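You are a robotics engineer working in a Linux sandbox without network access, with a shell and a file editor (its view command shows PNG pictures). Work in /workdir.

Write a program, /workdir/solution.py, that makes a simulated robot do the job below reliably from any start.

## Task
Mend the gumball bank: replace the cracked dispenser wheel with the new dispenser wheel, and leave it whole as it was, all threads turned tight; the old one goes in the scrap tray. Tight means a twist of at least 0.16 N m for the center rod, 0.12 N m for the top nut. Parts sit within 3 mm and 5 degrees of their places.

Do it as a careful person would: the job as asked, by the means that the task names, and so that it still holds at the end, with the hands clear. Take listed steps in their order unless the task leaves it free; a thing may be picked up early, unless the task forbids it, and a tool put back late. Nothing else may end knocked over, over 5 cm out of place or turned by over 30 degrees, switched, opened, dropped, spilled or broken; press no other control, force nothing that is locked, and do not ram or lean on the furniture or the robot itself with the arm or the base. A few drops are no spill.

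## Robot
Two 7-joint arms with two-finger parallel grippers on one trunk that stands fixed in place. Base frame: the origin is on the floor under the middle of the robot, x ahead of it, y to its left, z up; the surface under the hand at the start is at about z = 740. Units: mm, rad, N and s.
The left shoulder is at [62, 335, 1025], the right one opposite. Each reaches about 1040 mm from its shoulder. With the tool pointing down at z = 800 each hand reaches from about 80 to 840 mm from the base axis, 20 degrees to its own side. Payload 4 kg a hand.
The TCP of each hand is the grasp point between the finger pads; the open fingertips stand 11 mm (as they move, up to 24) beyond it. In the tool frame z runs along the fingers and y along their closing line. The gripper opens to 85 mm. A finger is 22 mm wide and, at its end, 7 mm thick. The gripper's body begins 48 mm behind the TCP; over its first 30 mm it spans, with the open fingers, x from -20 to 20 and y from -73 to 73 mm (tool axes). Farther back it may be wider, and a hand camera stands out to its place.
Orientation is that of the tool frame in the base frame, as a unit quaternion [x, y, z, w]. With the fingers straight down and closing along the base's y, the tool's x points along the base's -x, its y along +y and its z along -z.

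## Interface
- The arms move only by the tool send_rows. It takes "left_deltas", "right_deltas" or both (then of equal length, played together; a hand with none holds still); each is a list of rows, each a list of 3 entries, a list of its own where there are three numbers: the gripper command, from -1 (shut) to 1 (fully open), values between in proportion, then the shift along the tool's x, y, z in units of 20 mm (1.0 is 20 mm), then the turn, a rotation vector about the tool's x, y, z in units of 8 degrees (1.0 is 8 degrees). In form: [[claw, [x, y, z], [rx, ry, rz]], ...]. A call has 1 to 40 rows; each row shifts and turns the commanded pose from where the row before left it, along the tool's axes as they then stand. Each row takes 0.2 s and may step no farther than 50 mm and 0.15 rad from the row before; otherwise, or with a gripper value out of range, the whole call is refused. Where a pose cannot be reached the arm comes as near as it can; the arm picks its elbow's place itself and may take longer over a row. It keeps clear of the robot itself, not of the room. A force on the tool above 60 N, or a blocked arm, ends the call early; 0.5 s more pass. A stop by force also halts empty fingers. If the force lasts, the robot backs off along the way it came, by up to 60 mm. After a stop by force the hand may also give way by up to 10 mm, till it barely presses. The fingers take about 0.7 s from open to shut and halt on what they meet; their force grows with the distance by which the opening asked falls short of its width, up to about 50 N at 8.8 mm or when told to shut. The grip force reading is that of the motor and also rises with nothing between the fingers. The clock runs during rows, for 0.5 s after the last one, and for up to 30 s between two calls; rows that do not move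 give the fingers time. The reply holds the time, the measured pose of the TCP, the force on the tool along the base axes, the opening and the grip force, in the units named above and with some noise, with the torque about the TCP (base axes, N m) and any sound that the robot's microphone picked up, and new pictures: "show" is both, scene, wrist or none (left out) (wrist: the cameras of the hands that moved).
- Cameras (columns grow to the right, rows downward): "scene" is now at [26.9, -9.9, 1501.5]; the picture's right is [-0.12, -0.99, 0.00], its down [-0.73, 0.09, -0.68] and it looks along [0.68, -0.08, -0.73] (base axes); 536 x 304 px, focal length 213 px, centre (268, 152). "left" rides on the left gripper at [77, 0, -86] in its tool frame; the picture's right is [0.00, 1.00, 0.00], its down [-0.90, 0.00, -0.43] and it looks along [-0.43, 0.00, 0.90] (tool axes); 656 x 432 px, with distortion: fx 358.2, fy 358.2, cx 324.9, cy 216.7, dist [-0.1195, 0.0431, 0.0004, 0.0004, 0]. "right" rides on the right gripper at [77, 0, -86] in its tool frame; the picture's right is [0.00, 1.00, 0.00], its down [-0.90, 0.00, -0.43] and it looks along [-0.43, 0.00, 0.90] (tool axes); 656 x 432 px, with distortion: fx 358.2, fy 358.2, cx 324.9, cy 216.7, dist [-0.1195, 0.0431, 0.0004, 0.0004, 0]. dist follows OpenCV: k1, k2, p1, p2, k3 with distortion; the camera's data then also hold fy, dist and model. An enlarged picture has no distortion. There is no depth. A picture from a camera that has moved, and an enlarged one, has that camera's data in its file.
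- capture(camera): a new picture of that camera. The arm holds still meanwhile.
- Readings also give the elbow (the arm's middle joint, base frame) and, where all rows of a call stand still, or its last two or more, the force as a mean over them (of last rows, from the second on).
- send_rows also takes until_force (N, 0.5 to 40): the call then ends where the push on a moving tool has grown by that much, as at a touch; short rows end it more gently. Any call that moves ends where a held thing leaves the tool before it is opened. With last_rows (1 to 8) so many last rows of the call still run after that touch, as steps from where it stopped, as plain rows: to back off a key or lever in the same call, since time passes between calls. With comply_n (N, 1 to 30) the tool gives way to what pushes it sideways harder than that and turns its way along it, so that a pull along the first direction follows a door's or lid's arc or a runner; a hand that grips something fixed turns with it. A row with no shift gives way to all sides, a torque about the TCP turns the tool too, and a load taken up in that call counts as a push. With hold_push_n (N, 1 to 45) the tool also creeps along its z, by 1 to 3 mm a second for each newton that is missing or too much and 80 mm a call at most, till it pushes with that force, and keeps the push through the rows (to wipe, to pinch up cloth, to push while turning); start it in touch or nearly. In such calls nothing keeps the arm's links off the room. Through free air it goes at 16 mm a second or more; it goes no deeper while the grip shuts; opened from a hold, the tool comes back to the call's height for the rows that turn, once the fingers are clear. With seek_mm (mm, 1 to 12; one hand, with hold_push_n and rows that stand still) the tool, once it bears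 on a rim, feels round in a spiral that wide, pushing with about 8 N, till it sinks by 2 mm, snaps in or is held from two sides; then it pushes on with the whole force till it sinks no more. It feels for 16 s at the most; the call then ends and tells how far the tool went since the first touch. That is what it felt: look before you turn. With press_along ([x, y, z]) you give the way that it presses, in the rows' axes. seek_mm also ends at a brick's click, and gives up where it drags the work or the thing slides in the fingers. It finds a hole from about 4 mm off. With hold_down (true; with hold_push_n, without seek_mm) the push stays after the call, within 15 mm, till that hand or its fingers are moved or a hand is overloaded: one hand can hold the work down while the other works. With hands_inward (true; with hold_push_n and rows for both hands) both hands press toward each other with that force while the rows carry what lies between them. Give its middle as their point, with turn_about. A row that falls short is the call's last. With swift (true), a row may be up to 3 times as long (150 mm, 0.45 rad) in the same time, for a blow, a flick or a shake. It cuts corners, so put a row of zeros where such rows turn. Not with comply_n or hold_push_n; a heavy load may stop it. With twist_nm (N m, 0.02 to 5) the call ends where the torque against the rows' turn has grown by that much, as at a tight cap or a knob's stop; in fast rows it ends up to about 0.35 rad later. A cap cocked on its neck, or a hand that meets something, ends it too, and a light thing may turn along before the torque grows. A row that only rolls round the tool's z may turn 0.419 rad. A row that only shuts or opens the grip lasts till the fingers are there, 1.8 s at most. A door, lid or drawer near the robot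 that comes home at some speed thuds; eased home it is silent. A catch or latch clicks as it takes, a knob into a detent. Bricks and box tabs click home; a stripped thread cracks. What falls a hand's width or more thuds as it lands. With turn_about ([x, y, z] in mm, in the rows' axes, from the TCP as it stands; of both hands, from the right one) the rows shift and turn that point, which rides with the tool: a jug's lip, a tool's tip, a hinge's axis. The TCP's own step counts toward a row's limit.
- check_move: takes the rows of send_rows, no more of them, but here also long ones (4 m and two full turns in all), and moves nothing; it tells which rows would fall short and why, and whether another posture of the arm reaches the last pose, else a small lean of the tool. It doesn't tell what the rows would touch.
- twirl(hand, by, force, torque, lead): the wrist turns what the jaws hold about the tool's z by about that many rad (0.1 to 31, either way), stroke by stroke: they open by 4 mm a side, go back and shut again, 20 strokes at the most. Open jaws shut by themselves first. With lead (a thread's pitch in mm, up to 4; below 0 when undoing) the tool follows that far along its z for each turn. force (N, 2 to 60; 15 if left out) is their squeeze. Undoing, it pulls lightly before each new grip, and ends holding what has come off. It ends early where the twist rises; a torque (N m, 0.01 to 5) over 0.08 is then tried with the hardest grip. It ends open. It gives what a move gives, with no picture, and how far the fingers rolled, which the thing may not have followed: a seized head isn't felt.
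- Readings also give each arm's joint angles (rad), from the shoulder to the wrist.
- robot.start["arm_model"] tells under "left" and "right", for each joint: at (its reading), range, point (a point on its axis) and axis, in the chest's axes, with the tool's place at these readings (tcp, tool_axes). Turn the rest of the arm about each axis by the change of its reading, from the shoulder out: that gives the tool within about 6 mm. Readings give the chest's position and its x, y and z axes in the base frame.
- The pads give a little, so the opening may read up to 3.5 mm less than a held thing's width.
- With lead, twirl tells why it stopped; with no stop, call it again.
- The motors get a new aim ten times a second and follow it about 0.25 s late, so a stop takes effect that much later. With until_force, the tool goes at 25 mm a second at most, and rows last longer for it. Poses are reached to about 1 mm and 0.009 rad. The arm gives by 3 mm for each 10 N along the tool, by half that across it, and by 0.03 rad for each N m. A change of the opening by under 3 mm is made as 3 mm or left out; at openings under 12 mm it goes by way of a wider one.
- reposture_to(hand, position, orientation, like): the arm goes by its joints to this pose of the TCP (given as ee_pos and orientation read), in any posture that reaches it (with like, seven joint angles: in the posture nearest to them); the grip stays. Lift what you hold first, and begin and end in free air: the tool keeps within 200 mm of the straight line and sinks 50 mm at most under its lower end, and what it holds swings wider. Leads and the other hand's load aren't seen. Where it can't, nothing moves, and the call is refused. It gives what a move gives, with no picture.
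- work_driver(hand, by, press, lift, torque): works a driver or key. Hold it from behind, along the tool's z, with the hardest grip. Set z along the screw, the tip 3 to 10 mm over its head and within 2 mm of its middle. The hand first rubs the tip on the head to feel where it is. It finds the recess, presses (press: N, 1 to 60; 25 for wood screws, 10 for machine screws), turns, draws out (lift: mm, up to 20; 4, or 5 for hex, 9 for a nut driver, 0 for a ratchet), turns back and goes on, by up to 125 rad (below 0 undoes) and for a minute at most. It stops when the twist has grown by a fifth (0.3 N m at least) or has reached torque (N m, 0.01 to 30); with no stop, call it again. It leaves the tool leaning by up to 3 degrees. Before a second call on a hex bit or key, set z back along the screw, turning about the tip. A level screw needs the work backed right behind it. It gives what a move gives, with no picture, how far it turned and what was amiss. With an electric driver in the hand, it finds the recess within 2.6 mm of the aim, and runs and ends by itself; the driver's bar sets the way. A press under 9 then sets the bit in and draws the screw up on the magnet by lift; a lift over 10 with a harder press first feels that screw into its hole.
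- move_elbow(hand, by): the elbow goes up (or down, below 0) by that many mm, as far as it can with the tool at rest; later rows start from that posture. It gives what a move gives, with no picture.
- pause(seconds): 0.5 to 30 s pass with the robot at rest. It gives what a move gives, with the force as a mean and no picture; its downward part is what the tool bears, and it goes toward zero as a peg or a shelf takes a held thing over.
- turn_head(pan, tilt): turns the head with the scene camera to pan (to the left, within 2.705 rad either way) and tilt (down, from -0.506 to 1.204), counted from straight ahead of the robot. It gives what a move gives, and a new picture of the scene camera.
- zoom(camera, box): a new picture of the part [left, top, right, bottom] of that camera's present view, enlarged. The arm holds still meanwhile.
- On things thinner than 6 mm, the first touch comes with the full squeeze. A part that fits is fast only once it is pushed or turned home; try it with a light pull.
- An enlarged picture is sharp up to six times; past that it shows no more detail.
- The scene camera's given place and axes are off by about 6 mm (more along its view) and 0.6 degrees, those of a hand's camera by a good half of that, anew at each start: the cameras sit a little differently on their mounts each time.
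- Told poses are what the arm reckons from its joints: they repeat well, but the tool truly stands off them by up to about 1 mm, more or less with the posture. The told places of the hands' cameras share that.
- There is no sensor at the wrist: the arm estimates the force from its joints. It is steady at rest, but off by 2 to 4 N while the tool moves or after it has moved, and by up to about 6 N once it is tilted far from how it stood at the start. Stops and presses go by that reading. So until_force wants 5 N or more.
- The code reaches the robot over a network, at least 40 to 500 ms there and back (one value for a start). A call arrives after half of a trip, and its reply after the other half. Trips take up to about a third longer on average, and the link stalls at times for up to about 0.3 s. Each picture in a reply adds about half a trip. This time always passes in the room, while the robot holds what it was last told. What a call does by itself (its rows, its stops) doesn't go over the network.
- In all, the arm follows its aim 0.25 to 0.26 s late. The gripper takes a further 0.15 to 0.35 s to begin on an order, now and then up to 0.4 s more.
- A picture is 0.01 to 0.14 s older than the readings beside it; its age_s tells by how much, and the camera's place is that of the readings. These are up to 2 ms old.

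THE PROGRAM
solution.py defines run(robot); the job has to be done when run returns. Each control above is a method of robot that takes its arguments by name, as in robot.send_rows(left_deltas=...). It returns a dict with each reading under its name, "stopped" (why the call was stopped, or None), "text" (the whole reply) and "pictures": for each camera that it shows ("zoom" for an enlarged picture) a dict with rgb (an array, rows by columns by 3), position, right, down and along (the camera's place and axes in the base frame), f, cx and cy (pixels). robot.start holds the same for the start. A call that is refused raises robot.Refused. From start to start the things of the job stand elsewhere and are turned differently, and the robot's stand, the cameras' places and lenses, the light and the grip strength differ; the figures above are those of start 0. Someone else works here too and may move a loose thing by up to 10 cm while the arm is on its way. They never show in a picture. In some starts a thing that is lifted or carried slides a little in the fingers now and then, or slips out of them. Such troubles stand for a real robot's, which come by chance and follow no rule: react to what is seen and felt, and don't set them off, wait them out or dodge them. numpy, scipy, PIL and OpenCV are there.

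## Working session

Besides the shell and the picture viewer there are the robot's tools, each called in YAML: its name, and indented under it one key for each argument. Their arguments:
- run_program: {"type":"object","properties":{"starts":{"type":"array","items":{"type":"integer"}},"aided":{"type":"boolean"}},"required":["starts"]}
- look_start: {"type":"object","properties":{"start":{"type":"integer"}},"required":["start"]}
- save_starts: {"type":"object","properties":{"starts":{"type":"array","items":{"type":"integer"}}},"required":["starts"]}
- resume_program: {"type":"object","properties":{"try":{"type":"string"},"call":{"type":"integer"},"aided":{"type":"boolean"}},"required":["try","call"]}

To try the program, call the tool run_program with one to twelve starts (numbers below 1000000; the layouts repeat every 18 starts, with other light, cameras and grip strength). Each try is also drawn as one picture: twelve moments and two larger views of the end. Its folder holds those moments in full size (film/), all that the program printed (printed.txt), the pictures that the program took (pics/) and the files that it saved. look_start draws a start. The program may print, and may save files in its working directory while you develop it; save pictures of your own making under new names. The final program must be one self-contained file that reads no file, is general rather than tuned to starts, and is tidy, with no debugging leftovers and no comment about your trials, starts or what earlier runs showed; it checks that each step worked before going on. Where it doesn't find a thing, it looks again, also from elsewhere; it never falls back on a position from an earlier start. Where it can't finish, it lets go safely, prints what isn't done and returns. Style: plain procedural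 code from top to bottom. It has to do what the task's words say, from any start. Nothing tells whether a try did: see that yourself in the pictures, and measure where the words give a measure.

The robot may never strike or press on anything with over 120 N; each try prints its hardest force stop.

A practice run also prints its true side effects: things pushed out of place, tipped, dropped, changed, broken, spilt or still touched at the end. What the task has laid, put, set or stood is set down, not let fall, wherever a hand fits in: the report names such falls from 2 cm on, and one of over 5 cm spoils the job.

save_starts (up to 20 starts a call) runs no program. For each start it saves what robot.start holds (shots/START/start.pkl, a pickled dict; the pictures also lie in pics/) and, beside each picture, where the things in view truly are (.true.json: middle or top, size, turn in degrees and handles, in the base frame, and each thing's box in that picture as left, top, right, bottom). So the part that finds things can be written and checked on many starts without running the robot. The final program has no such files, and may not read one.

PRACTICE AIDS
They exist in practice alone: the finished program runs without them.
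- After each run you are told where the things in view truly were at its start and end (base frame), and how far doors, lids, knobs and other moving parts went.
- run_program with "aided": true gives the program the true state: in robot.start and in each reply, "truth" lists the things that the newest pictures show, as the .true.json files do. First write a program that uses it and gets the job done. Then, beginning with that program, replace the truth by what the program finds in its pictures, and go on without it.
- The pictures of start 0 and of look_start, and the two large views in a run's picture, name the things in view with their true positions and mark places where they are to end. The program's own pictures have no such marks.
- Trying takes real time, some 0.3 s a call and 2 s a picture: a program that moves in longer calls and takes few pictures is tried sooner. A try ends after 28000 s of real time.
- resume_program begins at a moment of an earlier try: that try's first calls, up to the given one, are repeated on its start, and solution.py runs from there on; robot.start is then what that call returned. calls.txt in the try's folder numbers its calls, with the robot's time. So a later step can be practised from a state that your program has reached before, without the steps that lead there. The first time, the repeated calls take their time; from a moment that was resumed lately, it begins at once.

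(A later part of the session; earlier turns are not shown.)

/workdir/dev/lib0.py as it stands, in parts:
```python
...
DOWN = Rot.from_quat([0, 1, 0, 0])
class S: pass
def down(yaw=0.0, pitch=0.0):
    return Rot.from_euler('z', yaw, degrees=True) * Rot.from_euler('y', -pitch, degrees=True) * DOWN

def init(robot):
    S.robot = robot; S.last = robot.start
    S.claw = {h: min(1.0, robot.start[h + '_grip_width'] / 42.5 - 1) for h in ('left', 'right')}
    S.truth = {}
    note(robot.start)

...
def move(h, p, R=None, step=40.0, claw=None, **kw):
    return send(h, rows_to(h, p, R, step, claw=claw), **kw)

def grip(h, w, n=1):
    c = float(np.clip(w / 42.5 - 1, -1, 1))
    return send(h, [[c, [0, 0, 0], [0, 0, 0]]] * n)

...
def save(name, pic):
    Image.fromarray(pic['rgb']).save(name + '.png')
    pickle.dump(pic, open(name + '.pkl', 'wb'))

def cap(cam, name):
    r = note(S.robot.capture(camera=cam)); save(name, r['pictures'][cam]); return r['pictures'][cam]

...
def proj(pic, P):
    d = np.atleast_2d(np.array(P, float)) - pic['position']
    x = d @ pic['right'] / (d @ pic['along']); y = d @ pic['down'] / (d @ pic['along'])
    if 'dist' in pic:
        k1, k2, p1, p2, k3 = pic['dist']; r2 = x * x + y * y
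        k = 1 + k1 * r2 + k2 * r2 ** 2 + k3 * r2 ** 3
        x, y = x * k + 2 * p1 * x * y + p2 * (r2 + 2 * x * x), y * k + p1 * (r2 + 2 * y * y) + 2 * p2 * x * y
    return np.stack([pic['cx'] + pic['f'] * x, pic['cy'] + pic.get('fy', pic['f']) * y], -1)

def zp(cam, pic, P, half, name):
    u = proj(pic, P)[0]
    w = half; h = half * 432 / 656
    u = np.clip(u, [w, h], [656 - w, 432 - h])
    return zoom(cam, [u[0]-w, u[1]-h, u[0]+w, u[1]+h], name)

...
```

View /workdir/pics/m.png

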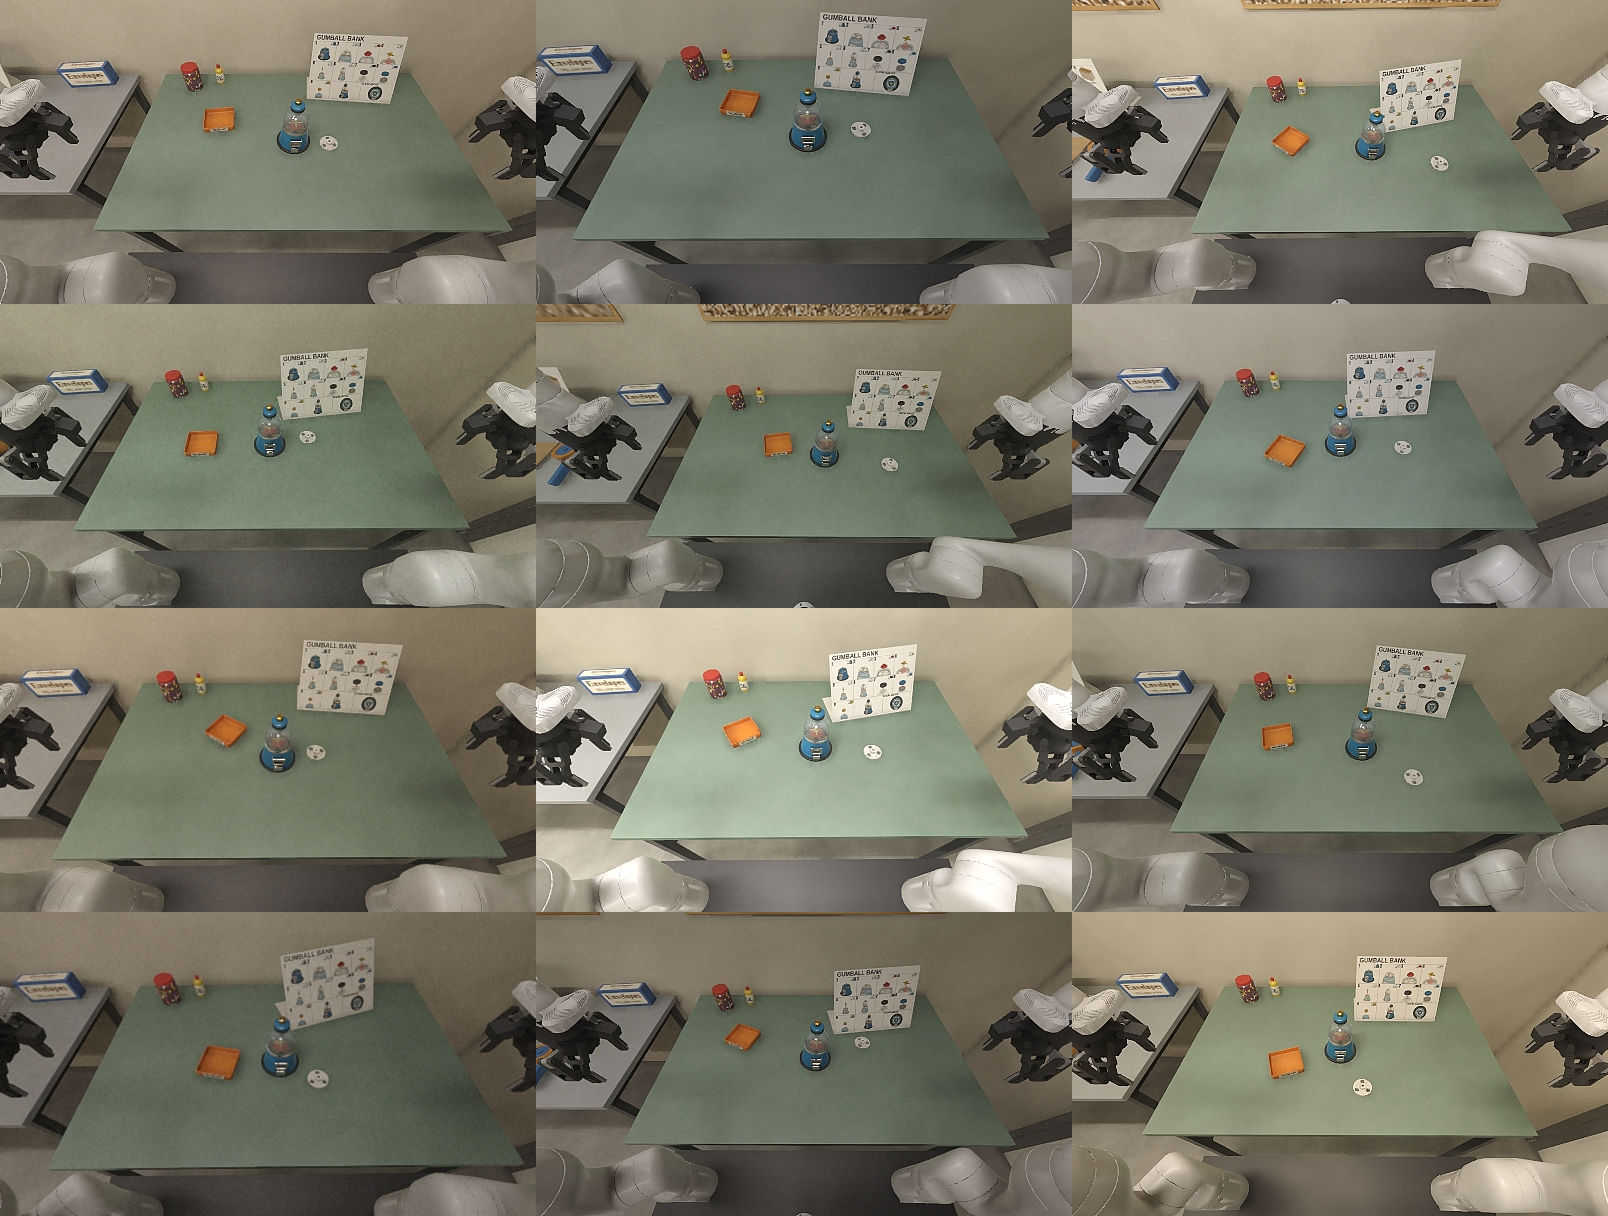

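```bash
mkdir -p /workdir/src && cd /workdir && cat > src/a_head.py <<'E'
"""Mends the gumball bank: takes it apart, swaps the dispenser wheel and builds it up again.

Units are mm, rad and N. A pose is a pair (position, 3 x 3 rotation) in the base frame.
A part's own frame has its origin in the middle of its foot and z up its axis.
"""
from functools import lru_cache
from types import SimpleNamespace

import cv2
import numpy as np
from scipy.optimize import least_squares
from scipy.spatial.transform import Rotation

# Half sections (radius, height), anticlockwise. A third entry marks a corner that shows no crease.
SECTION = {
    'stand': [(0, 0), (75, 0), (75, 8), (62, 10), (53, 90, 0), (55, 90), (55, 98), (49, 98), (48, 93, 0),
              (41, 93), (41, 82), (5, 82), (5, 129, 0), (3, 130, 0), (3, 139, 0), (2, 140), (0, 140)],
    'wheel': [(5.5, 0), (38.5, 0), (38.5, 8), (13, 8), (13, 20), (5.5, 20)],
    'cone': [(5.5, 0), (26, 0), (26, 2), (13, 5), (13, 15), (5.5, 15)],
    'star': [(5.5, 0), (12, 0), (12, 11.5), (5.5, 11.5)],
    'rod': [(0, 0), (10.5, 0), (10.5, 15), (4.5, 21), (4.5, 36), (13, 36), (13, 54), (12, 55), (4.5, 55),
            (4.5, 58), (3, 61, 0), (3, 96.5, 0), (2, 97.5), (0, 97.5)],
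    'globe': [(44, 0), (47, 0), (47, 8, 0), (51, 20, 0), (53, 36, 0), (51, 52, 0), (44, 68, 0), (33, 81, 0),
              (24.5, 89, 0), (24.5, 102), (21.5, 102), (21.5, 88, 0), (42, 66, 0), (50, 36, 0), (44, 8, 0)],
    'collar': [(16, 0), (19.5, 0), (21, 1.5), (21, 6), (27.5, 6), (27.5, 16), (16, 16)],
    'lid': [(3.6, 0), (14, 0), (15.5, 1.5), (15.5, 6), (26.5, 6), (26.5, 14), (19, 18, 0), (8, 20, 0), (3.6, 20)],
    'nut': [(0, 0), (13, 0), (13, 12), (9, 15.5, 0), (0, 17, 0)],
}
WHEEL_HOLES = SimpleNamespace(ring=27.0, radius=9.0, top=8.0)
STAR_ARMS = SimpleNamespace(root=12.0, end=27.0, half=1.8, height=2.5)
E
cat > src/b_vision.py <<'E'


# ---------------------------------------------------------------- geometry

def rot(vector):
    return Rotation.from_rotvec(vector).as_matrix()


def rot_z(angle):
    return rot([0, 0, angle])


def rotvec(matrix):
    return Rotation.from_matrix(matrix).as_rotvec()


def norm(vector):
    return float(np.linalg.norm(vector))


def wrap(angle, period=2 * np.pi):
    return (angle + period / 2) % period - period / 2


def compose(a, b):
    return a[0] + a[1] @ b[0], a[1] @ b[1]


def invert(a):
    return -a[1].T @ a[0], a[1].T


def nudged(pose, change):
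    """The pose shifted and turned along its own axes."""
    return compose(pose, (np.asarray(change[:3], float), rot(change[3:])))


def upright(xy, z, yaw=0.0):
    return np.array([xy[0], xy[1], z], float), rot_z(yaw)


def yaw_of(pose):
    return float(np.arctan2(pose[1][1, 0] - pose[1][0, 1], pose[1][0, 0] + pose[1][1, 1]))


def fingertip(width):
    """How far the fingertips stand beyond the TCP at this opening."""
    return float(np.interp(width, [26, 40, 55, 70, 85], [24, 22.6, 20, 16.3, 11.2]))


# ---------------------------------------------------------------- fitting shapes to pictures

def project(view, points):
    """Pixels of points; those behind the camera land far outside the picture."""
    local = (np.asarray(points, float) - view.pose[0]) @ view.pose[1]
    depth = np.maximum(local[..., 2], 1e-3)
    x, y = local[..., 0] / depth, local[..., 1] / depth
    if view.dist is not None:
        k1, k2, p1, p2, k3 = view.dist
        r2 = np.minimum(x * x + y * y, 2.0)
        gain = 1 + r2 * (k1 + r2 * (k2 + r2 * k3))
        x, y = x * gain + 2 * p1 * x * y + p2 * (r2 + 2 * x * x), y * gain + p1 * (r2 + 2 * y * y) + 2 * p2 * x * y
    return np.stack([view.cx + view.fx * x, view.cy + view.fy * y], -1)


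def sample(image, pixels):
    flat = np.clip(pixels, -9999, 9999).astype(np.float32).reshape(len(pixels), -1, 2)
    values = cv2.remap(image, flat, None, cv2.INTER_LINEAR, borderMode=cv2.BORDER_REPLICATE)
    return values.reshape(pixels.shape[:-1] + image.shape[2:])


def in_picture(view, pixels, margin=4):
    height, width = view.rgb.shape[:2]
    return (pixels >= margin).all(-1) & (pixels[..., 0] < width - margin) & (pixels[..., 1] < height - margin - 4)


def make_view(picture, correction=np.zeros(6), fingers=None):
    """A picture with its corrected camera, its colour gradients and their noise level."""
    axes = np.column_stack([picture['right'], picture['down'], picture['along']])
    told = np.array(picture['position'], float), Rotation.from_matrix(axes).as_matrix()
    view = SimpleNamespace(rgb=picture['rgb'], told=told, pose=nudged(told, correction), fingers=fingers,
                           fx=picture['f'], fy=picture.get('fy', picture['f']), cx=picture['cx'],
                           cy=picture['cy'], dist=picture.get('dist'))
    smooth = cv2.GaussianBlur(np.sqrt(view.rgb.astype(np.float32) + 4), (0, 0), 1.3 if view.fx > 500 else 0.9)
    view.gx, view.gy = cv2.Sobel(smooth, -1, 1, 0), cv2.Sobel(smooth, -1, 0, 1)
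    view.noise = max(float(np.percentile(np.linalg.norm(view.gx, axis=2), 40)), 0.05)
    return view


def edge_strength(view, gx, gy, nx, ny):
    """Contrast across a line with normal (nx, ny), in units of the picture's noise."""
    across = np.linalg.norm(gx * nx + gy * ny, axis=-1)
    along = np.linalg.norm(gx * ny - gy * nx, axis=-1)
    return np.maximum(across - along, 0) / view.noise


@lru_cache(None)
def solid(shape):
    """The half section as a mask of quarter millimetres, shrunk a little."""
    corners = np.array([corner[:2] for corner in SECTION[shape]], float)
    corners[corners[:, 0] == 0, 0] = -2
    mask = np.zeros((600, 320), np.uint8)
    cv2.fillPoly(mask, [np.round(corners * 4 + [0, 4]).astype(np.int32)], 1)
    return cv2.erode(mask, np.ones((3, 3), np.uint8)) > 0


def circle(radius, z, centre=(0, 0)):
    angles = np.linspace(0, 2 * np.pi, int(np.clip(radius * 3, 16, 96)), endpoint=False)
    cos, sin = np.cos(angles), np.sin(angles)
    return (np.column_stack([centre[0] + radius * cos, centre[1] + radius * sin, np.full_like(cos, z)]),
            np.column_stack([-sin, cos, 0 * cos]))


def line(a, b):
    a, b = np.array(a, float), np.array(b, float)
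    count = max(1, int(norm(b - a) / 2))
    return a + np.outer((np.arange(count) + 0.5) / count, b - a), np.tile((b - a) / norm(b - a), (count, 1))


def outline(shape, eye, turned):
    """Creases and silhouettes of a shape for an eye in its own frame, as points and tangents.

    Holes and arms are included only if it is known how the shape is turned.
    """
    corners = SECTION[shape]
    rz = np.array([corner[:2] for corner in corners], float)
    step = np.roll(rz, -1, 0) - rz
    normals = np.column_stack([step[:, 1], -step[:, 0]])
    distance, bearing = np.hypot(eye[0], eye[1]) + 1e-6, np.arctan2(eye[1], eye[0])
    pieces = []
    for i, (r, z) in enumerate(rz):
        if r == 0:
            continue
        points, tangents = circle(r, z)
        towards = np.column_stack([points[:, :2] @ eye[:2] / r - r, np.full(len(points), eye[2] - z)])
        before, after = towards @ normals[i - 1] > 0, towards @ normals[i] > 0
        keep = before != after if len(corners[i]) == 3 else before | after
        pieces.append((points[keep], tangents[keep]))
        if normals[i, 0] > 0:
            cosine = (r - normals[i, 1] / normals[i, 0] * (eye[2] - z)) / distance
            for angle in bearing + np.arccos(cosine) * np.array([-1, 1]) if abs(cosine) < 1 else ():
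                ends = [(a * np.cos(angle), a * np.sin(angle), b) for a, b in (rz[i], rz[i] + step[i])]
                pieces.append(line(*ends))
    if turned and shape == 'wheel':
        for angle in np.arange(3) * 2 * np.pi / 3:
            centre = WHEEL_HOLES.ring * np.cos(angle), WHEEL_HOLES.ring * np.sin(angle)
            pieces.append(circle(WHEEL_HOLES.radius, WHEEL_HOLES.top if eye[2] > 0 else 0, centre))
    if turned and shape == 'star':
        for turn in map(rot_z, np.arange(4) * np.pi / 2):
            for y in (-STAR_ARMS.half, STAR_ARMS.half):
                pieces.append(line(turn @ [STAR_ARMS.root, y, STAR_ARMS.height],
                                   turn @ [STAR_ARMS.end, y, STAR_ARMS.height]))
    return np.vstack([piece[0] for piece in pieces]), np.vstack([piece[1] for piece in pieces])


def unhidden(view, points, bodies):
    """Which points the camera sees past the bodies (shape, pose) and past its own fingers."""
    rays = view.pose[0] - points
    rays /= np.linalg.norm(rays, axis=1, keepdims=True)
    path = points[:, None] + rays[:, None] * (0.8 * np.arange(1, 64) ** 1.25)[:, None]
    hidden = np.zeros(len(points), bool)
    for shape, pose in bodies:
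        if shape != 'globe':
            local = (path - pose[0]) @ pose[1]
            column = np.minimum(np.hypot(local[..., 0], local[..., 1]) * 4 + 0.5, 319).astype(int)
            row = np.clip(local[..., 2] * 4 + 4.5, 0, 599).astype(int)
            hidden |= solid(shape)[row, column].any(1)
    if view.fingers:
        tool, width = view.fingers
        path = view.pose[0] - rays[:, None] * np.arange(60, 150, 2.0)[:, None]
        nearer = np.arange(60, 150, 2.0) < np.linalg.norm(view.pose[0] - points, axis=1)[:, None]
        x, y, z = np.moveaxis((path - tool[0]) @ tool[1], -1, 0)
        pads = (abs(x) < 12.5) & (abs(abs(y) - width / 2 - 9) < 9.5) & (z < fingertip(width) + 1.5)
        links = (abs(x) < 22) & (abs(y) > width / 2) & (z < fingertip(width) - 36)
        hidden |= ((pads | links) & nearer).any(1)
    return ~hidden


def visible_edges(view, group, pose, others=(), turned=False):
    """Edge points and tangents, in the frame of the pose, of a group of (shape, height) on one axis."""
    eye = (view.pose[0] - pose[0]) @ pose[1]
    bodies = [(shape, nudged(pose, [0, 0, z, 0, 0, 0])) for shape, z in group] + list(others)
    found = [outline(shape, eye - [0, 0, z], turned) for shape, z in group]
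    points = np.vstack([piece[0] + [0, 0, z] for piece, (_, z) in zip(found, group)])
    tangents = np.vstack([piece[1] for piece in found])
    keep = unhidden(view, points @ pose[1].T + pose[0], bodies)
    return points[keep], tangents[keep]


def edge_pixels(view, points, tangents, pose):
    """Where edge points lie in the picture, and the edges' normals there."""
    pixels = project(view, points @ pose[1].T + pose[0])
    along = project(view, (points + 0.2 * tangents) @ pose[1].T + pose[0]) - pixels
    along /= np.linalg.norm(along, axis=1, keepdims=True) + 1e-9
    return pixels, along[:, ::-1] * [1, -1]


def pixels_per_mm(view, point):
    return view.fx / max((point - view.pose[0]) @ view.pose[1][:, 2], 20)


def scan(view, group, pose, shifts, step, others=(), turned=False):
    """How well the outline matches the picture at each shift (base axes) of the pose, from 0 to 1."""
    points, tangents = visible_edges(view, group, pose, others, turned)
    if len(points) < 15:
        return np.zeros(len(shifts))
    thin = slice(None, None, 1 + len(points) // 200)
    points, tangents = points[thin], tangents[thin]
    normals = edge_pixels(view, points, tangents, pose)[1]
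    direction = np.round(np.arctan2(normals[:, 1], normals[:, 0]) / np.pi * 8).astype(int) % 8
    slack = max(1, round(step * pixels_per_mm(view, pose[0]) / 2))
    maps = view.__dict__.setdefault('maps', {})
    if slack not in maps:
        layers = [edge_strength(view, view.gx, view.gy, np.float32(np.cos(a)), np.float32(np.sin(a)))
                  for a in np.arange(8) * np.pi / 8]
        layers = [cv2.blur(cv2.dilate(layer ** 2 / (layer ** 2 + 16), np.ones((2 * slack - 1,) * 2)), (3, 3))
                  for layer in layers]
        maps[slack] = np.array([layer - 0.7 * cv2.blur(layer, (8 * slack + 9,) * 2) for layer in layers])
    pixels = project(view, (points @ pose[1].T + pose[0])[None] + shifts[:, None])
    inside = in_picture(view, pixels)
    column, row = np.moveaxis(np.where(inside[..., None], pixels + 0.5, 0).astype(int), -1, 0)
    return (maps[slack][direction, row, column] * inside).sum(1) / np.maximum(inside.sum(1), 0.7 * len(points))


def grid(reach, step):
    """Level shifts up to reach either way."""
    ticks = np.arange(-round(reach / step), round(reach / step) + 1) * step
    return np.array([(x, y, 0.0) for x in ticks for y in ticks])


def refine(view, group, pose, freedom, others=(), turned=False):
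    """Draws the outline onto the picture's edges. Freedom: how far each of the pose's six numbers may go.

    Gives the pose and the share of the outline that then lies on an edge.
    """
    freedom, change, share = np.array(freedom, float), np.zeros(6), 0.0
    for index, reach in enumerate((1.5, 1.0, 0.7, 0.5, 0.4, 0.4)):
        now = nudged(pose, change)
        if index % 2 == 0:
            points, tangents = visible_edges(view, group, now, others, turned)
        pixels, normals = edge_pixels(view, points, tangents, now)
        inside = in_picture(view, pixels)
        if inside.sum() < 15:
            return pose, 0.0
        points, tangents, pixels, normals = points[inside], tangents[inside], pixels[inside], normals[inside]
        width = max(reach * pixels_per_mm(view, now[0] + now[1] @ points.mean(0)), 1 + reach)
        offsets = np.linspace(-2 * width, 2 * width, 41)
        probes = pixels[:, None] + normals[:, None] * offsets[:, None]
        strength = edge_strength(view, sample(view.gx, probes), sample(view.gy, probes),
                                 normals[:, 0, None, None], normals[:, 1, None, None])
        left, middle, right = strength[:, :-2], strength[:, 1:-1], strength[:, 2:]
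        merit = (middle > left) * (middle >= right) * middle ** 2 / (middle ** 2 + 16)
        best = np.arange(len(points)), np.argmax(merit * np.exp(-0.5 * (offsets[1:-1] / width) ** 2), 1)
        bend = np.minimum(left[best] - 2 * middle[best] + right[best], -1e-6)
        miss = offsets[1:-1][best[1]] + np.clip((left[best] - right[best]) / (2 * bend), -1, 1) * width / 10
        share = float(np.mean((merit[best] > 0.3) & (abs(miss) < width)))
        slopes = np.zeros((len(points), 6))
        for axis in np.flatnonzero(freedom):
            trial = nudged(pose, change + np.eye(6)[axis] * 1e-3)
            slopes[:, axis] = ((project(view, points @ trial[1].T + trial[0]) - pixels) * normals).sum(1) * 1e3
        slopes *= freedom
        prior, step = change / np.maximum(freedom, 1e-9), np.zeros(6)
        for _ in range(4):
            weight = merit[best] / (1 + ((miss - slopes @ step) / (0.5 * width)) ** 2) / width ** 2
            step = np.linalg.solve(slopes.T @ (slopes * weight[:, None]) + np.eye(6),
                                   slopes.T @ (weight * miss) - prior)
        change = change + step * freedom
    return nudged(pose, change), share
E
cat > dev/vlib.py <<'E'
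import pickle, sys, glob, os
from PIL import Image
_src = ''.join(open(f).read() for f in sorted(glob.glob('/workdir/src/*.py')))
exec(compile(_src, 'solution', 'exec'))
def load(f): return pickle.load(open(f, 'rb'))
def overlay(view, items, scale=1, others=(), turned=False):
    im = cv2.resize(view.rgb, None, fx=scale, fy=scale, interpolation=cv2.INTER_CUBIC).copy()
    for group, pose in items:
        P, T = visible_edges(view, group, pose, others, turned)
        if len(P) == 0: continue
        px, n = edge_pixels(view, P, T, pose)
        for u in px[in_picture(view, px, 0)]:
            cv2.circle(im, tuple(np.round(((u + 0.5) * scale - 0.5) * 16).astype(int).tolist()), 18, (255, 0, 255), -1, cv2.LINE_AA, 4)
    return im
def mont(ims, cols, out='/workdir/pics/m.png'):
    w = max(i.shape[1] for i in ims); h = max(i.shape[0] for i in ims)
    M = np.zeros((h * ((len(ims) + cols - 1) // cols), w * cols, 3), np.uint8)
    for i, im in enumerate(ims): M[(i // cols) * h:(i // cols) * h + im.shape[0], (i % cols) * w:(i % cols) * w + im.shape[1]] = im
    Image.fromarray(M).save(out)
def label(im, s):
    cv2.putText(im, s, (4, 18), cv2.FONT_HERSHEY_SIMPLEX, 0.55, (0, 0, 0), 3); cv2.putText(im, s, (4, 18), cv2.FONT_HERSHEY_SIMPLEX, 0.55, (255, 255, 255), 1); return im
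E
cat > dev/t1.py <<'E'
exec(open('/workdir/dev/vlib.py').read())
R='/workdir/runs/008_start1/'
# rectify side views into the (r,z) plane through the axis
ims=[]
spec={'nut':994,'lid':985,'collar':986,'globe':976,'rod':940,'star':905,'cone':901,'wheel':897,'post':800}
for n,z in spec.items():
    v=make_view(load(R+n+'_side_z.pkl'))
    c=np.array([575,0,z+0.]); d=c-v.pose[0]; d[2]=0; d/=norm(d); s=np.array([d[1],-d[0],0])
    k=6
    rr,zz=np.meshgrid(np.arange(-55*k,55*k)/k,np.arange(85*k,-5*k,-1)/k)
    P=c+rr[...,None]*s+zz[...,None]*np.array([0,0,1.])
    im=sample(v.rgb,project(v,P)).copy()
    for t in range(-50,55,5): im[:,(t+55)*k]=im[:,(t+55)*k]*0.7+(np.array([76,0,0]) if t%10==0 else 0)
    for t in range(0,85,5): im[(85-t)*k]=im[(85-t)*k]*0.7+(np.array([76,0,0]) if t%10==0 else 0)
    ims.append(label(im,f'{n} z0={z} eye {np.round(v.pose[0]-c)}'))
mont(ims,3)
E
python3 dev/t1.py
```

```text
(no output)
```

View /workdir/pics/m.png

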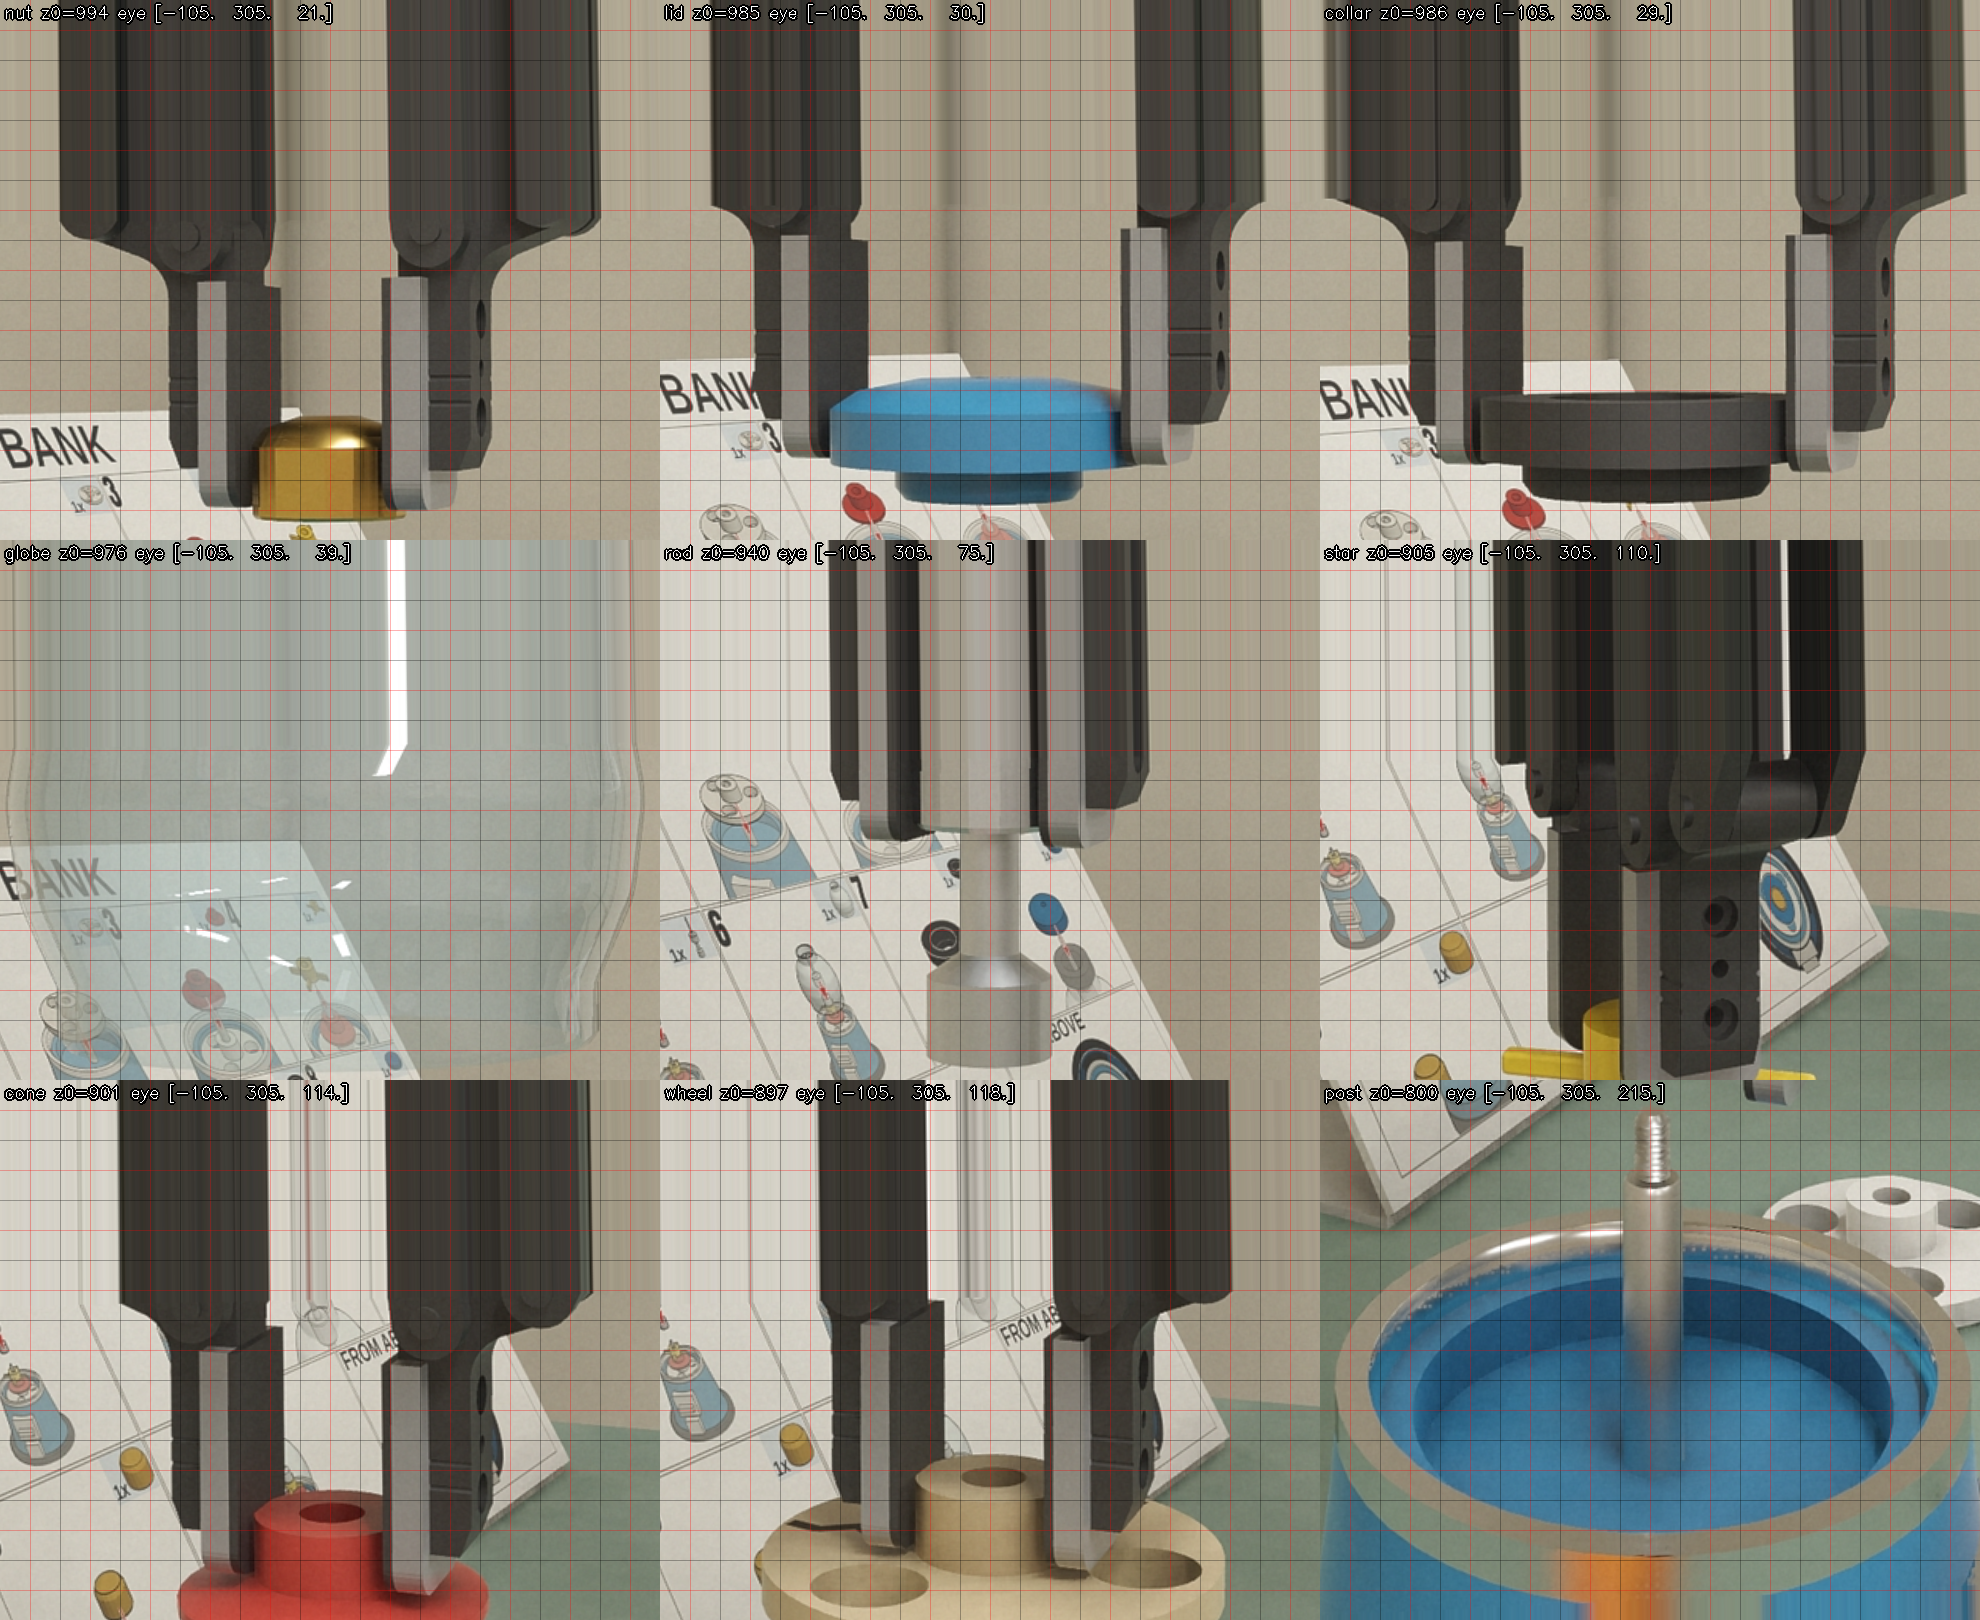

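```bash
cd /workdir && cat > dev/e10.py <<'E'
h = 'right'
def zt(P, half_mm, name):
    pic = cap(h, 'tmp')
    d = np.linalg.norm(np.array(P) - pic['position'])
    pic = zp(h, pic, P, float(np.clip(half_mm * 1.6 * pic['f'] / d, 56, 300)), name)
    pic['tcp'] = S.last[h + '_ee_pos']; pic['quat'] = S.last[h + '_orientation']; pic['w'] = S.last[h + '_grip_width']; pic['truth'] = dict(S.truth)
    pickle.dump(pic, open(name + '.pkl', 'wb'))
def run(robot):
    init(robot)
    move('left', [480, 300, 1100], down(-40, 30)); move('left', [280, 450, 1120], down(30))
    grip(h, 85)
    new = S.truth.get('new dispenser wheel')
    cap('scene', 'tmp')
    new = S.truth['new dispenser wheel']['centre'][:2]
    T = {'nut': (441, -80, 749, 16), 'lid': (440, -171, 750, 32), 'collar': (441, -260, 748, 32), 'globe': (401, -420, 791, 68), 'rod': (300, -300, 789, 45),
         'star': (330, -171, 746, 30), 'cone': (331, -59, 747, 30), 'wheel': (381, 79, 750, 43), 'new': (new[0], new[1], 750, 43), 'stand': (575, 0, 820, 90)}
    for n, (x, y, z, half) in T.items():
        P = np.array([x, y, z], float)
        for k, (yaw, el, dist) in enumerate(((-90, 87, 230), (-90, 60, 230), (-270 if n in ('nut', 'cone', 'stand', 'wheel', 'star') else -60, 40, 390), (-180, 62, 230))):
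            if n == 'stand' and k == 3: yaw = -10
            if n in ('globe', 'rod', 'stand') and k != 2: dist += 20
            pitch = 0 if el > 50 else 22
            R = Rot.from_euler('z', yaw, degrees=True) * Rot.from_euler('y', -pitch, degrees=True) * DOWN
            u = Rot.from_euler('z', yaw, degrees=True).apply([-1, 0, 0])
            C = P + dist * (np.cos(np.radians(el)) * u + [0, 0, np.sin(np.radians(el))])
            tcp = C - R.apply([77, 0, -86])
            p0, R0 = pose(h)
            move(h, [p0[0], p0[1], max(p0[2], 960)], R0)
            cur = np.degrees(np.arctan2(-R0.as_matrix()[1, 0], -R0.as_matrix()[0, 0])); cur = cur - 360 if cur > 30 else cur
            if abs(cur - yaw) > 150: move(h, [p0[0], p0[1], max(p0[2], 960)], down((cur + yaw) / 2))
            move(h, [tcp[0], tcp[1], max(tcp[2], 960)], R)
            if np.hypot(tcp[0] - 575, tcp[1]) < 130: tcp[2] = max(tcp[2], 930)
            move(h, [tcp[0], tcp[1], max(tcp[2], 880)], R)
            zt(P, half, f'{n}{k}')
E
cat dev/lib0.py dev/e10.py > solution.py
```

```text
(no output)
```

resume_program:
  try: "008_start1"
  call: 337
  aided: true

```text
start 1: the program ran to its end; ended at 828 s after 210 calls; force stops 0; side effects: none; picture: runs/012_start1/film.png
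truly, at the start (base frame, mm): new dispenser wheel middle [586.0, -240.0, 750.0], turned -37.0 degrees; baffle cone middle [575.0, 0.0, 849.0], turned -90.0 degrees; stirrer star middle [575.0, 0.0, 863.0], turned -90.0 degrees; clear globe middle [575.0, 0.0, 884.0], turned -90.0 degrees; neck collar middle [575.0, 0.0, 937.0], turned -90.0 degrees; domed lid middle [575.0, 0.0, 949.0], turned -90.0 degrees; center rod middle [575.0, 0.0, 918.0], turned -90.0 degrees; top nut middle [575.0, 0.0, 967.0], turned -90.0 degrees; cracked dispenser wheel middle [575.0, 0.0, 832.0], turned -90.0 degrees; scrap top [539.0, 226.0, 744.0], turned -119.0 degrees; scrap tray middle [539.0, 226.0, 755.0], turned -119.0 degrees; gumball bank stand middle [574.0, 0.0, 810.0], turned -90.0 degrees
truly, at the end (base frame, mm): new dispenser wheel middle [586.0, -240.0, 750.0], turned -37.0 degrees; baffle cone middle [331.0, -59.0, 747.0], turned -91.0 degrees; stirrer star middle [330.0, -171.0, 746.0], turned -87.0 degrees; clear globe middle [401.0, -420.0, 791.0], turned -91.0 degrees; neck collar middle [441.0, -260.0, 748.0], turned -90.0 degrees; domed lid middle [440.0, -171.0, 750.0], turned -90.0 degrees; center rod middle [300.0, -300.0, 789.0], turned -132.0 degrees; top nut middle [441.0, -80.0, 748.0], turned -45.0 degrees; cracked dispenser wheel middle [381.0, 79.0, 750.0], turned -90.0 degrees; scrap top [539.0, 226.0, 744.0], turned -119.0 degrees; gumball bank stand middle [575.0, 0.0, 810.0], turned -90.0 degrees; scrap tray middle [539.0, 226.0, 755.0], turned -119.0 degrees
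```

```bash
cd /workdir && ls runs/012_start1/*.pkl | wc -l && cat > dev/t2.py <<'E'
exec(open('/workdir/dev/vlib.py').read())
import time
R='/workdir/runs/012_start1/'
T = {'nut': (441, -80), 'lid': (440, -171), 'collar': (441, -260), 'globe': (401, -420), 'rod': (300, -300),
         'star': (330, -171), 'cone': (331, -59), 'wheel': (381, 79), 'new': (586,-240), 'stand': (575, 0)}
def vw(f, corr=np.zeros(6)):
    p=load(f); return make_view(p, corr, ((np.array(p['tcp']), Rotation.from_quat(p['quat']).as_matrix()), p['w']))
if __name__=='__main__':
  ims=[]
  for n in sys.argv[1:]:
    sh='wheel' if n=='new' else n
    for k in range(4):
        v=vw(R+f'{n}{k}.pkl'); pose=upright(T[n],740,np.radians({'new':-37-90,'star':-87,'wheel':180}.get(n,0)))
        t=time.time()
        g=grid(8,1.0); s=scan(v,[(sh,0)],pose,g,1.0,turned=True); p=(pose[0]+g[s.argmax()],pose[1])
        p,q=refine(v,[(sh,0)],p,[3,3,0,0,0,0.1 if sh in('wheel','star') else 0],turned=True)
        print(n,k,np.round(p[0]-pose[0],2),round(s.max(),2),round(q,2),round(time.time()-t,2), round(v.noise,2))
        ims.append(overlay(v,[([(sh,0)],p)],turned=True))
  mont(ims,4)
E
python3 dev/t2.py globe rod stand new
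```

```text
41
globe 0 [-2.87  3.03  0.  ] 0.11 0.31 0.13 0.17
globe 1 [0.09 0.68 0.  ] 0.11 0.36 0.11 0.18
globe 2 [-2.72  3.92  0.  ] 0.15 0.4 0.1 0.18
globe 3 [-0.3  -0.05  0.  ] 0.13 0.39 0.11 0.18
rod 0 [0.31 3.63 0.  ] 0.49 0.88 0.1 0.16
rod 1 [0.37 1.89 0.  ] 0.42 0.6 0.1 0.18
rod 2 [-1.78  3.37  0.  ] 0.38 0.7 0.1 0.17
rod 3 [ 0.71 -1.23  0.  ] 0.5 0.72 0.1 0.16
stand 0 [-1.27  3.9   0.  ] 0.34 0.53 0.11 0.21
stand 1 [0.11 1.48 0.  ] 0.3 0.5 0.12 0.23
stand 2 [-3.01 -4.62  0.  ] 0.31 0.47 0.12 0.21
stand 3 [-5.2   1.47  0.  ] 0.27 0.5 0.12 0.22
new 0 [-0.65  3.51  0.  ] 0.51 0.64 0.1 0.17
new 1 [-0.54  2.11  0.  ] 0.53 0.59 0.1 0.17
new 2 [-3.03  3.9   0.  ] 0.55 0.82 0.11 0.17
new 3 [ 0.16 -1.34  0.  ] 0.52 0.49 0.11 0.17
```

View /workdir/pics/m.png

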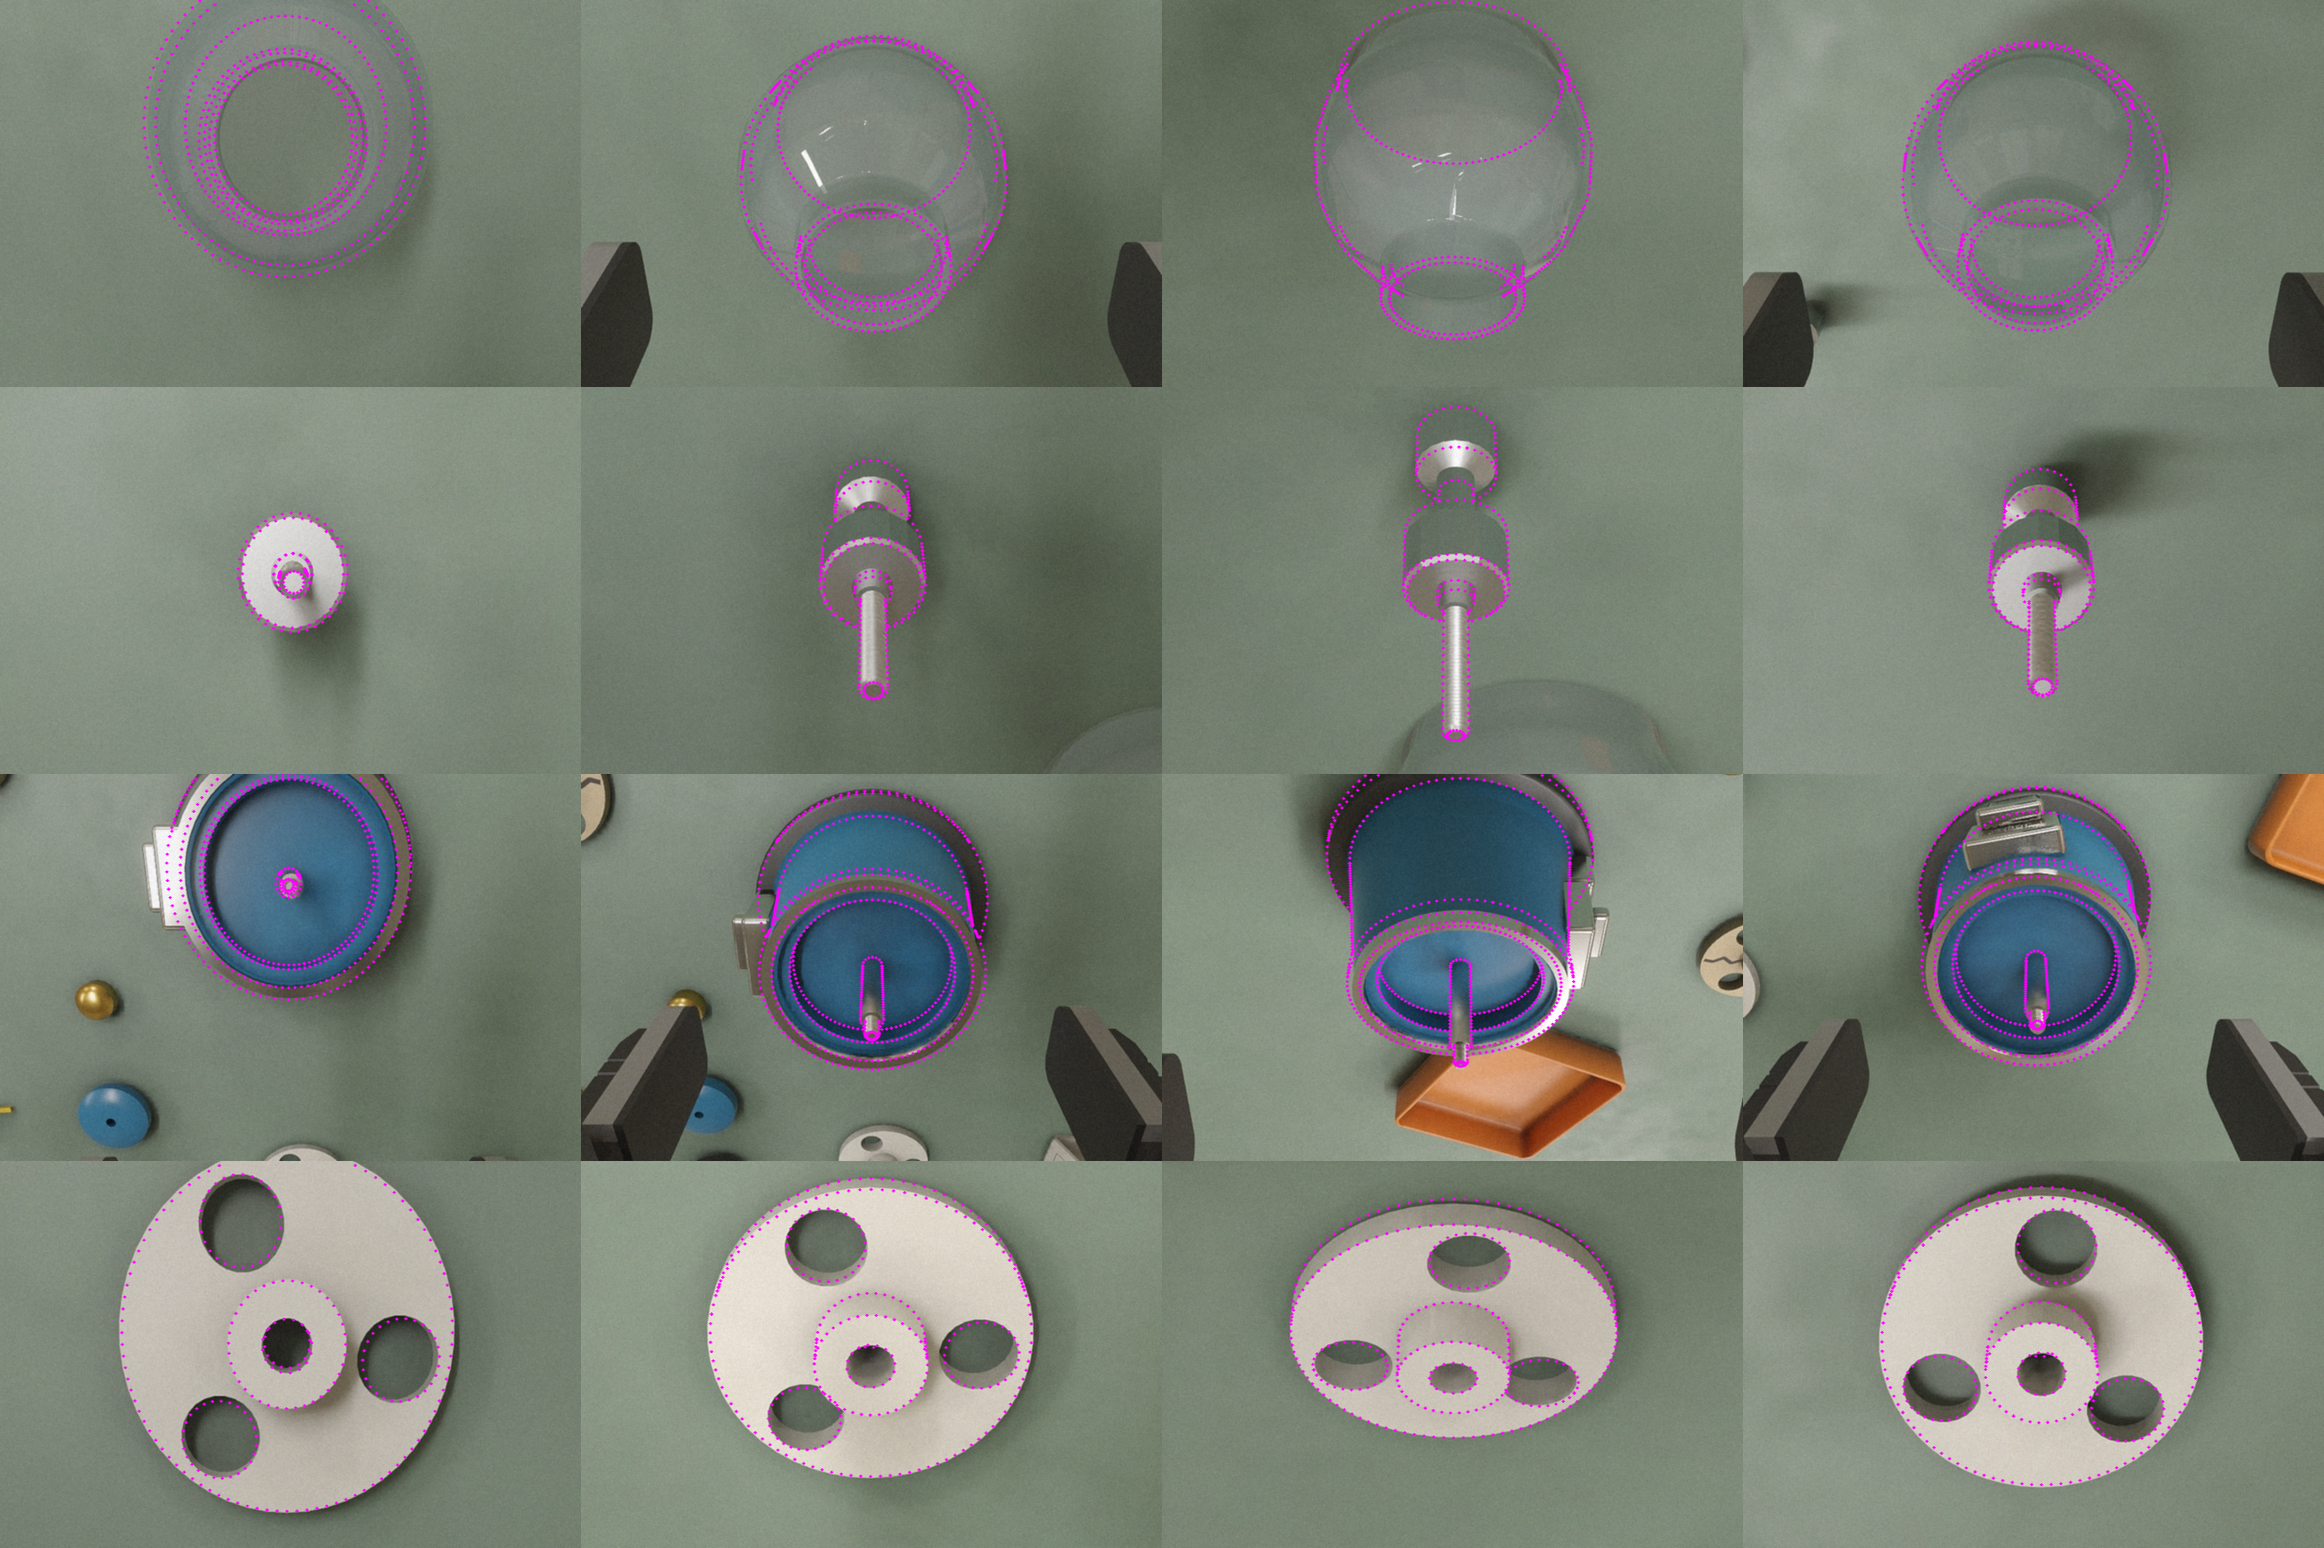

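```bash
cd /workdir && cat > dev/t3.py <<'E'
exec(open('/workdir/dev/vlib.py').read())
ims=[]
fs=['runs/012_start1/globe%d.pkl'%k for k in (0,1,2)]+['runs/008_start1/globe_held.pkl']
for f in fs:
    v=make_view(load(f))
    a=cv2.GaussianBlur(v.rgb.astype(np.float32),(0,0),1.0); m=np.median(a[100:300,200:450].reshape(-1,3),0)
    ims.append(np.clip((a-m)*4+128,0,255).astype(np.uint8)[:,100:556])
for f in fs:
    v=make_view(load(f))
    g=np.sqrt((v.gx**2+v.gy**2).sum(2))/v.noise
    ims.append(np.repeat(np.clip(255-g*28,0,255).astype(np.uint8)[...,None],3,2)[:,100:556])
mont(ims,4)
E
python3 dev/t3.py
```

```text
(no output)
```

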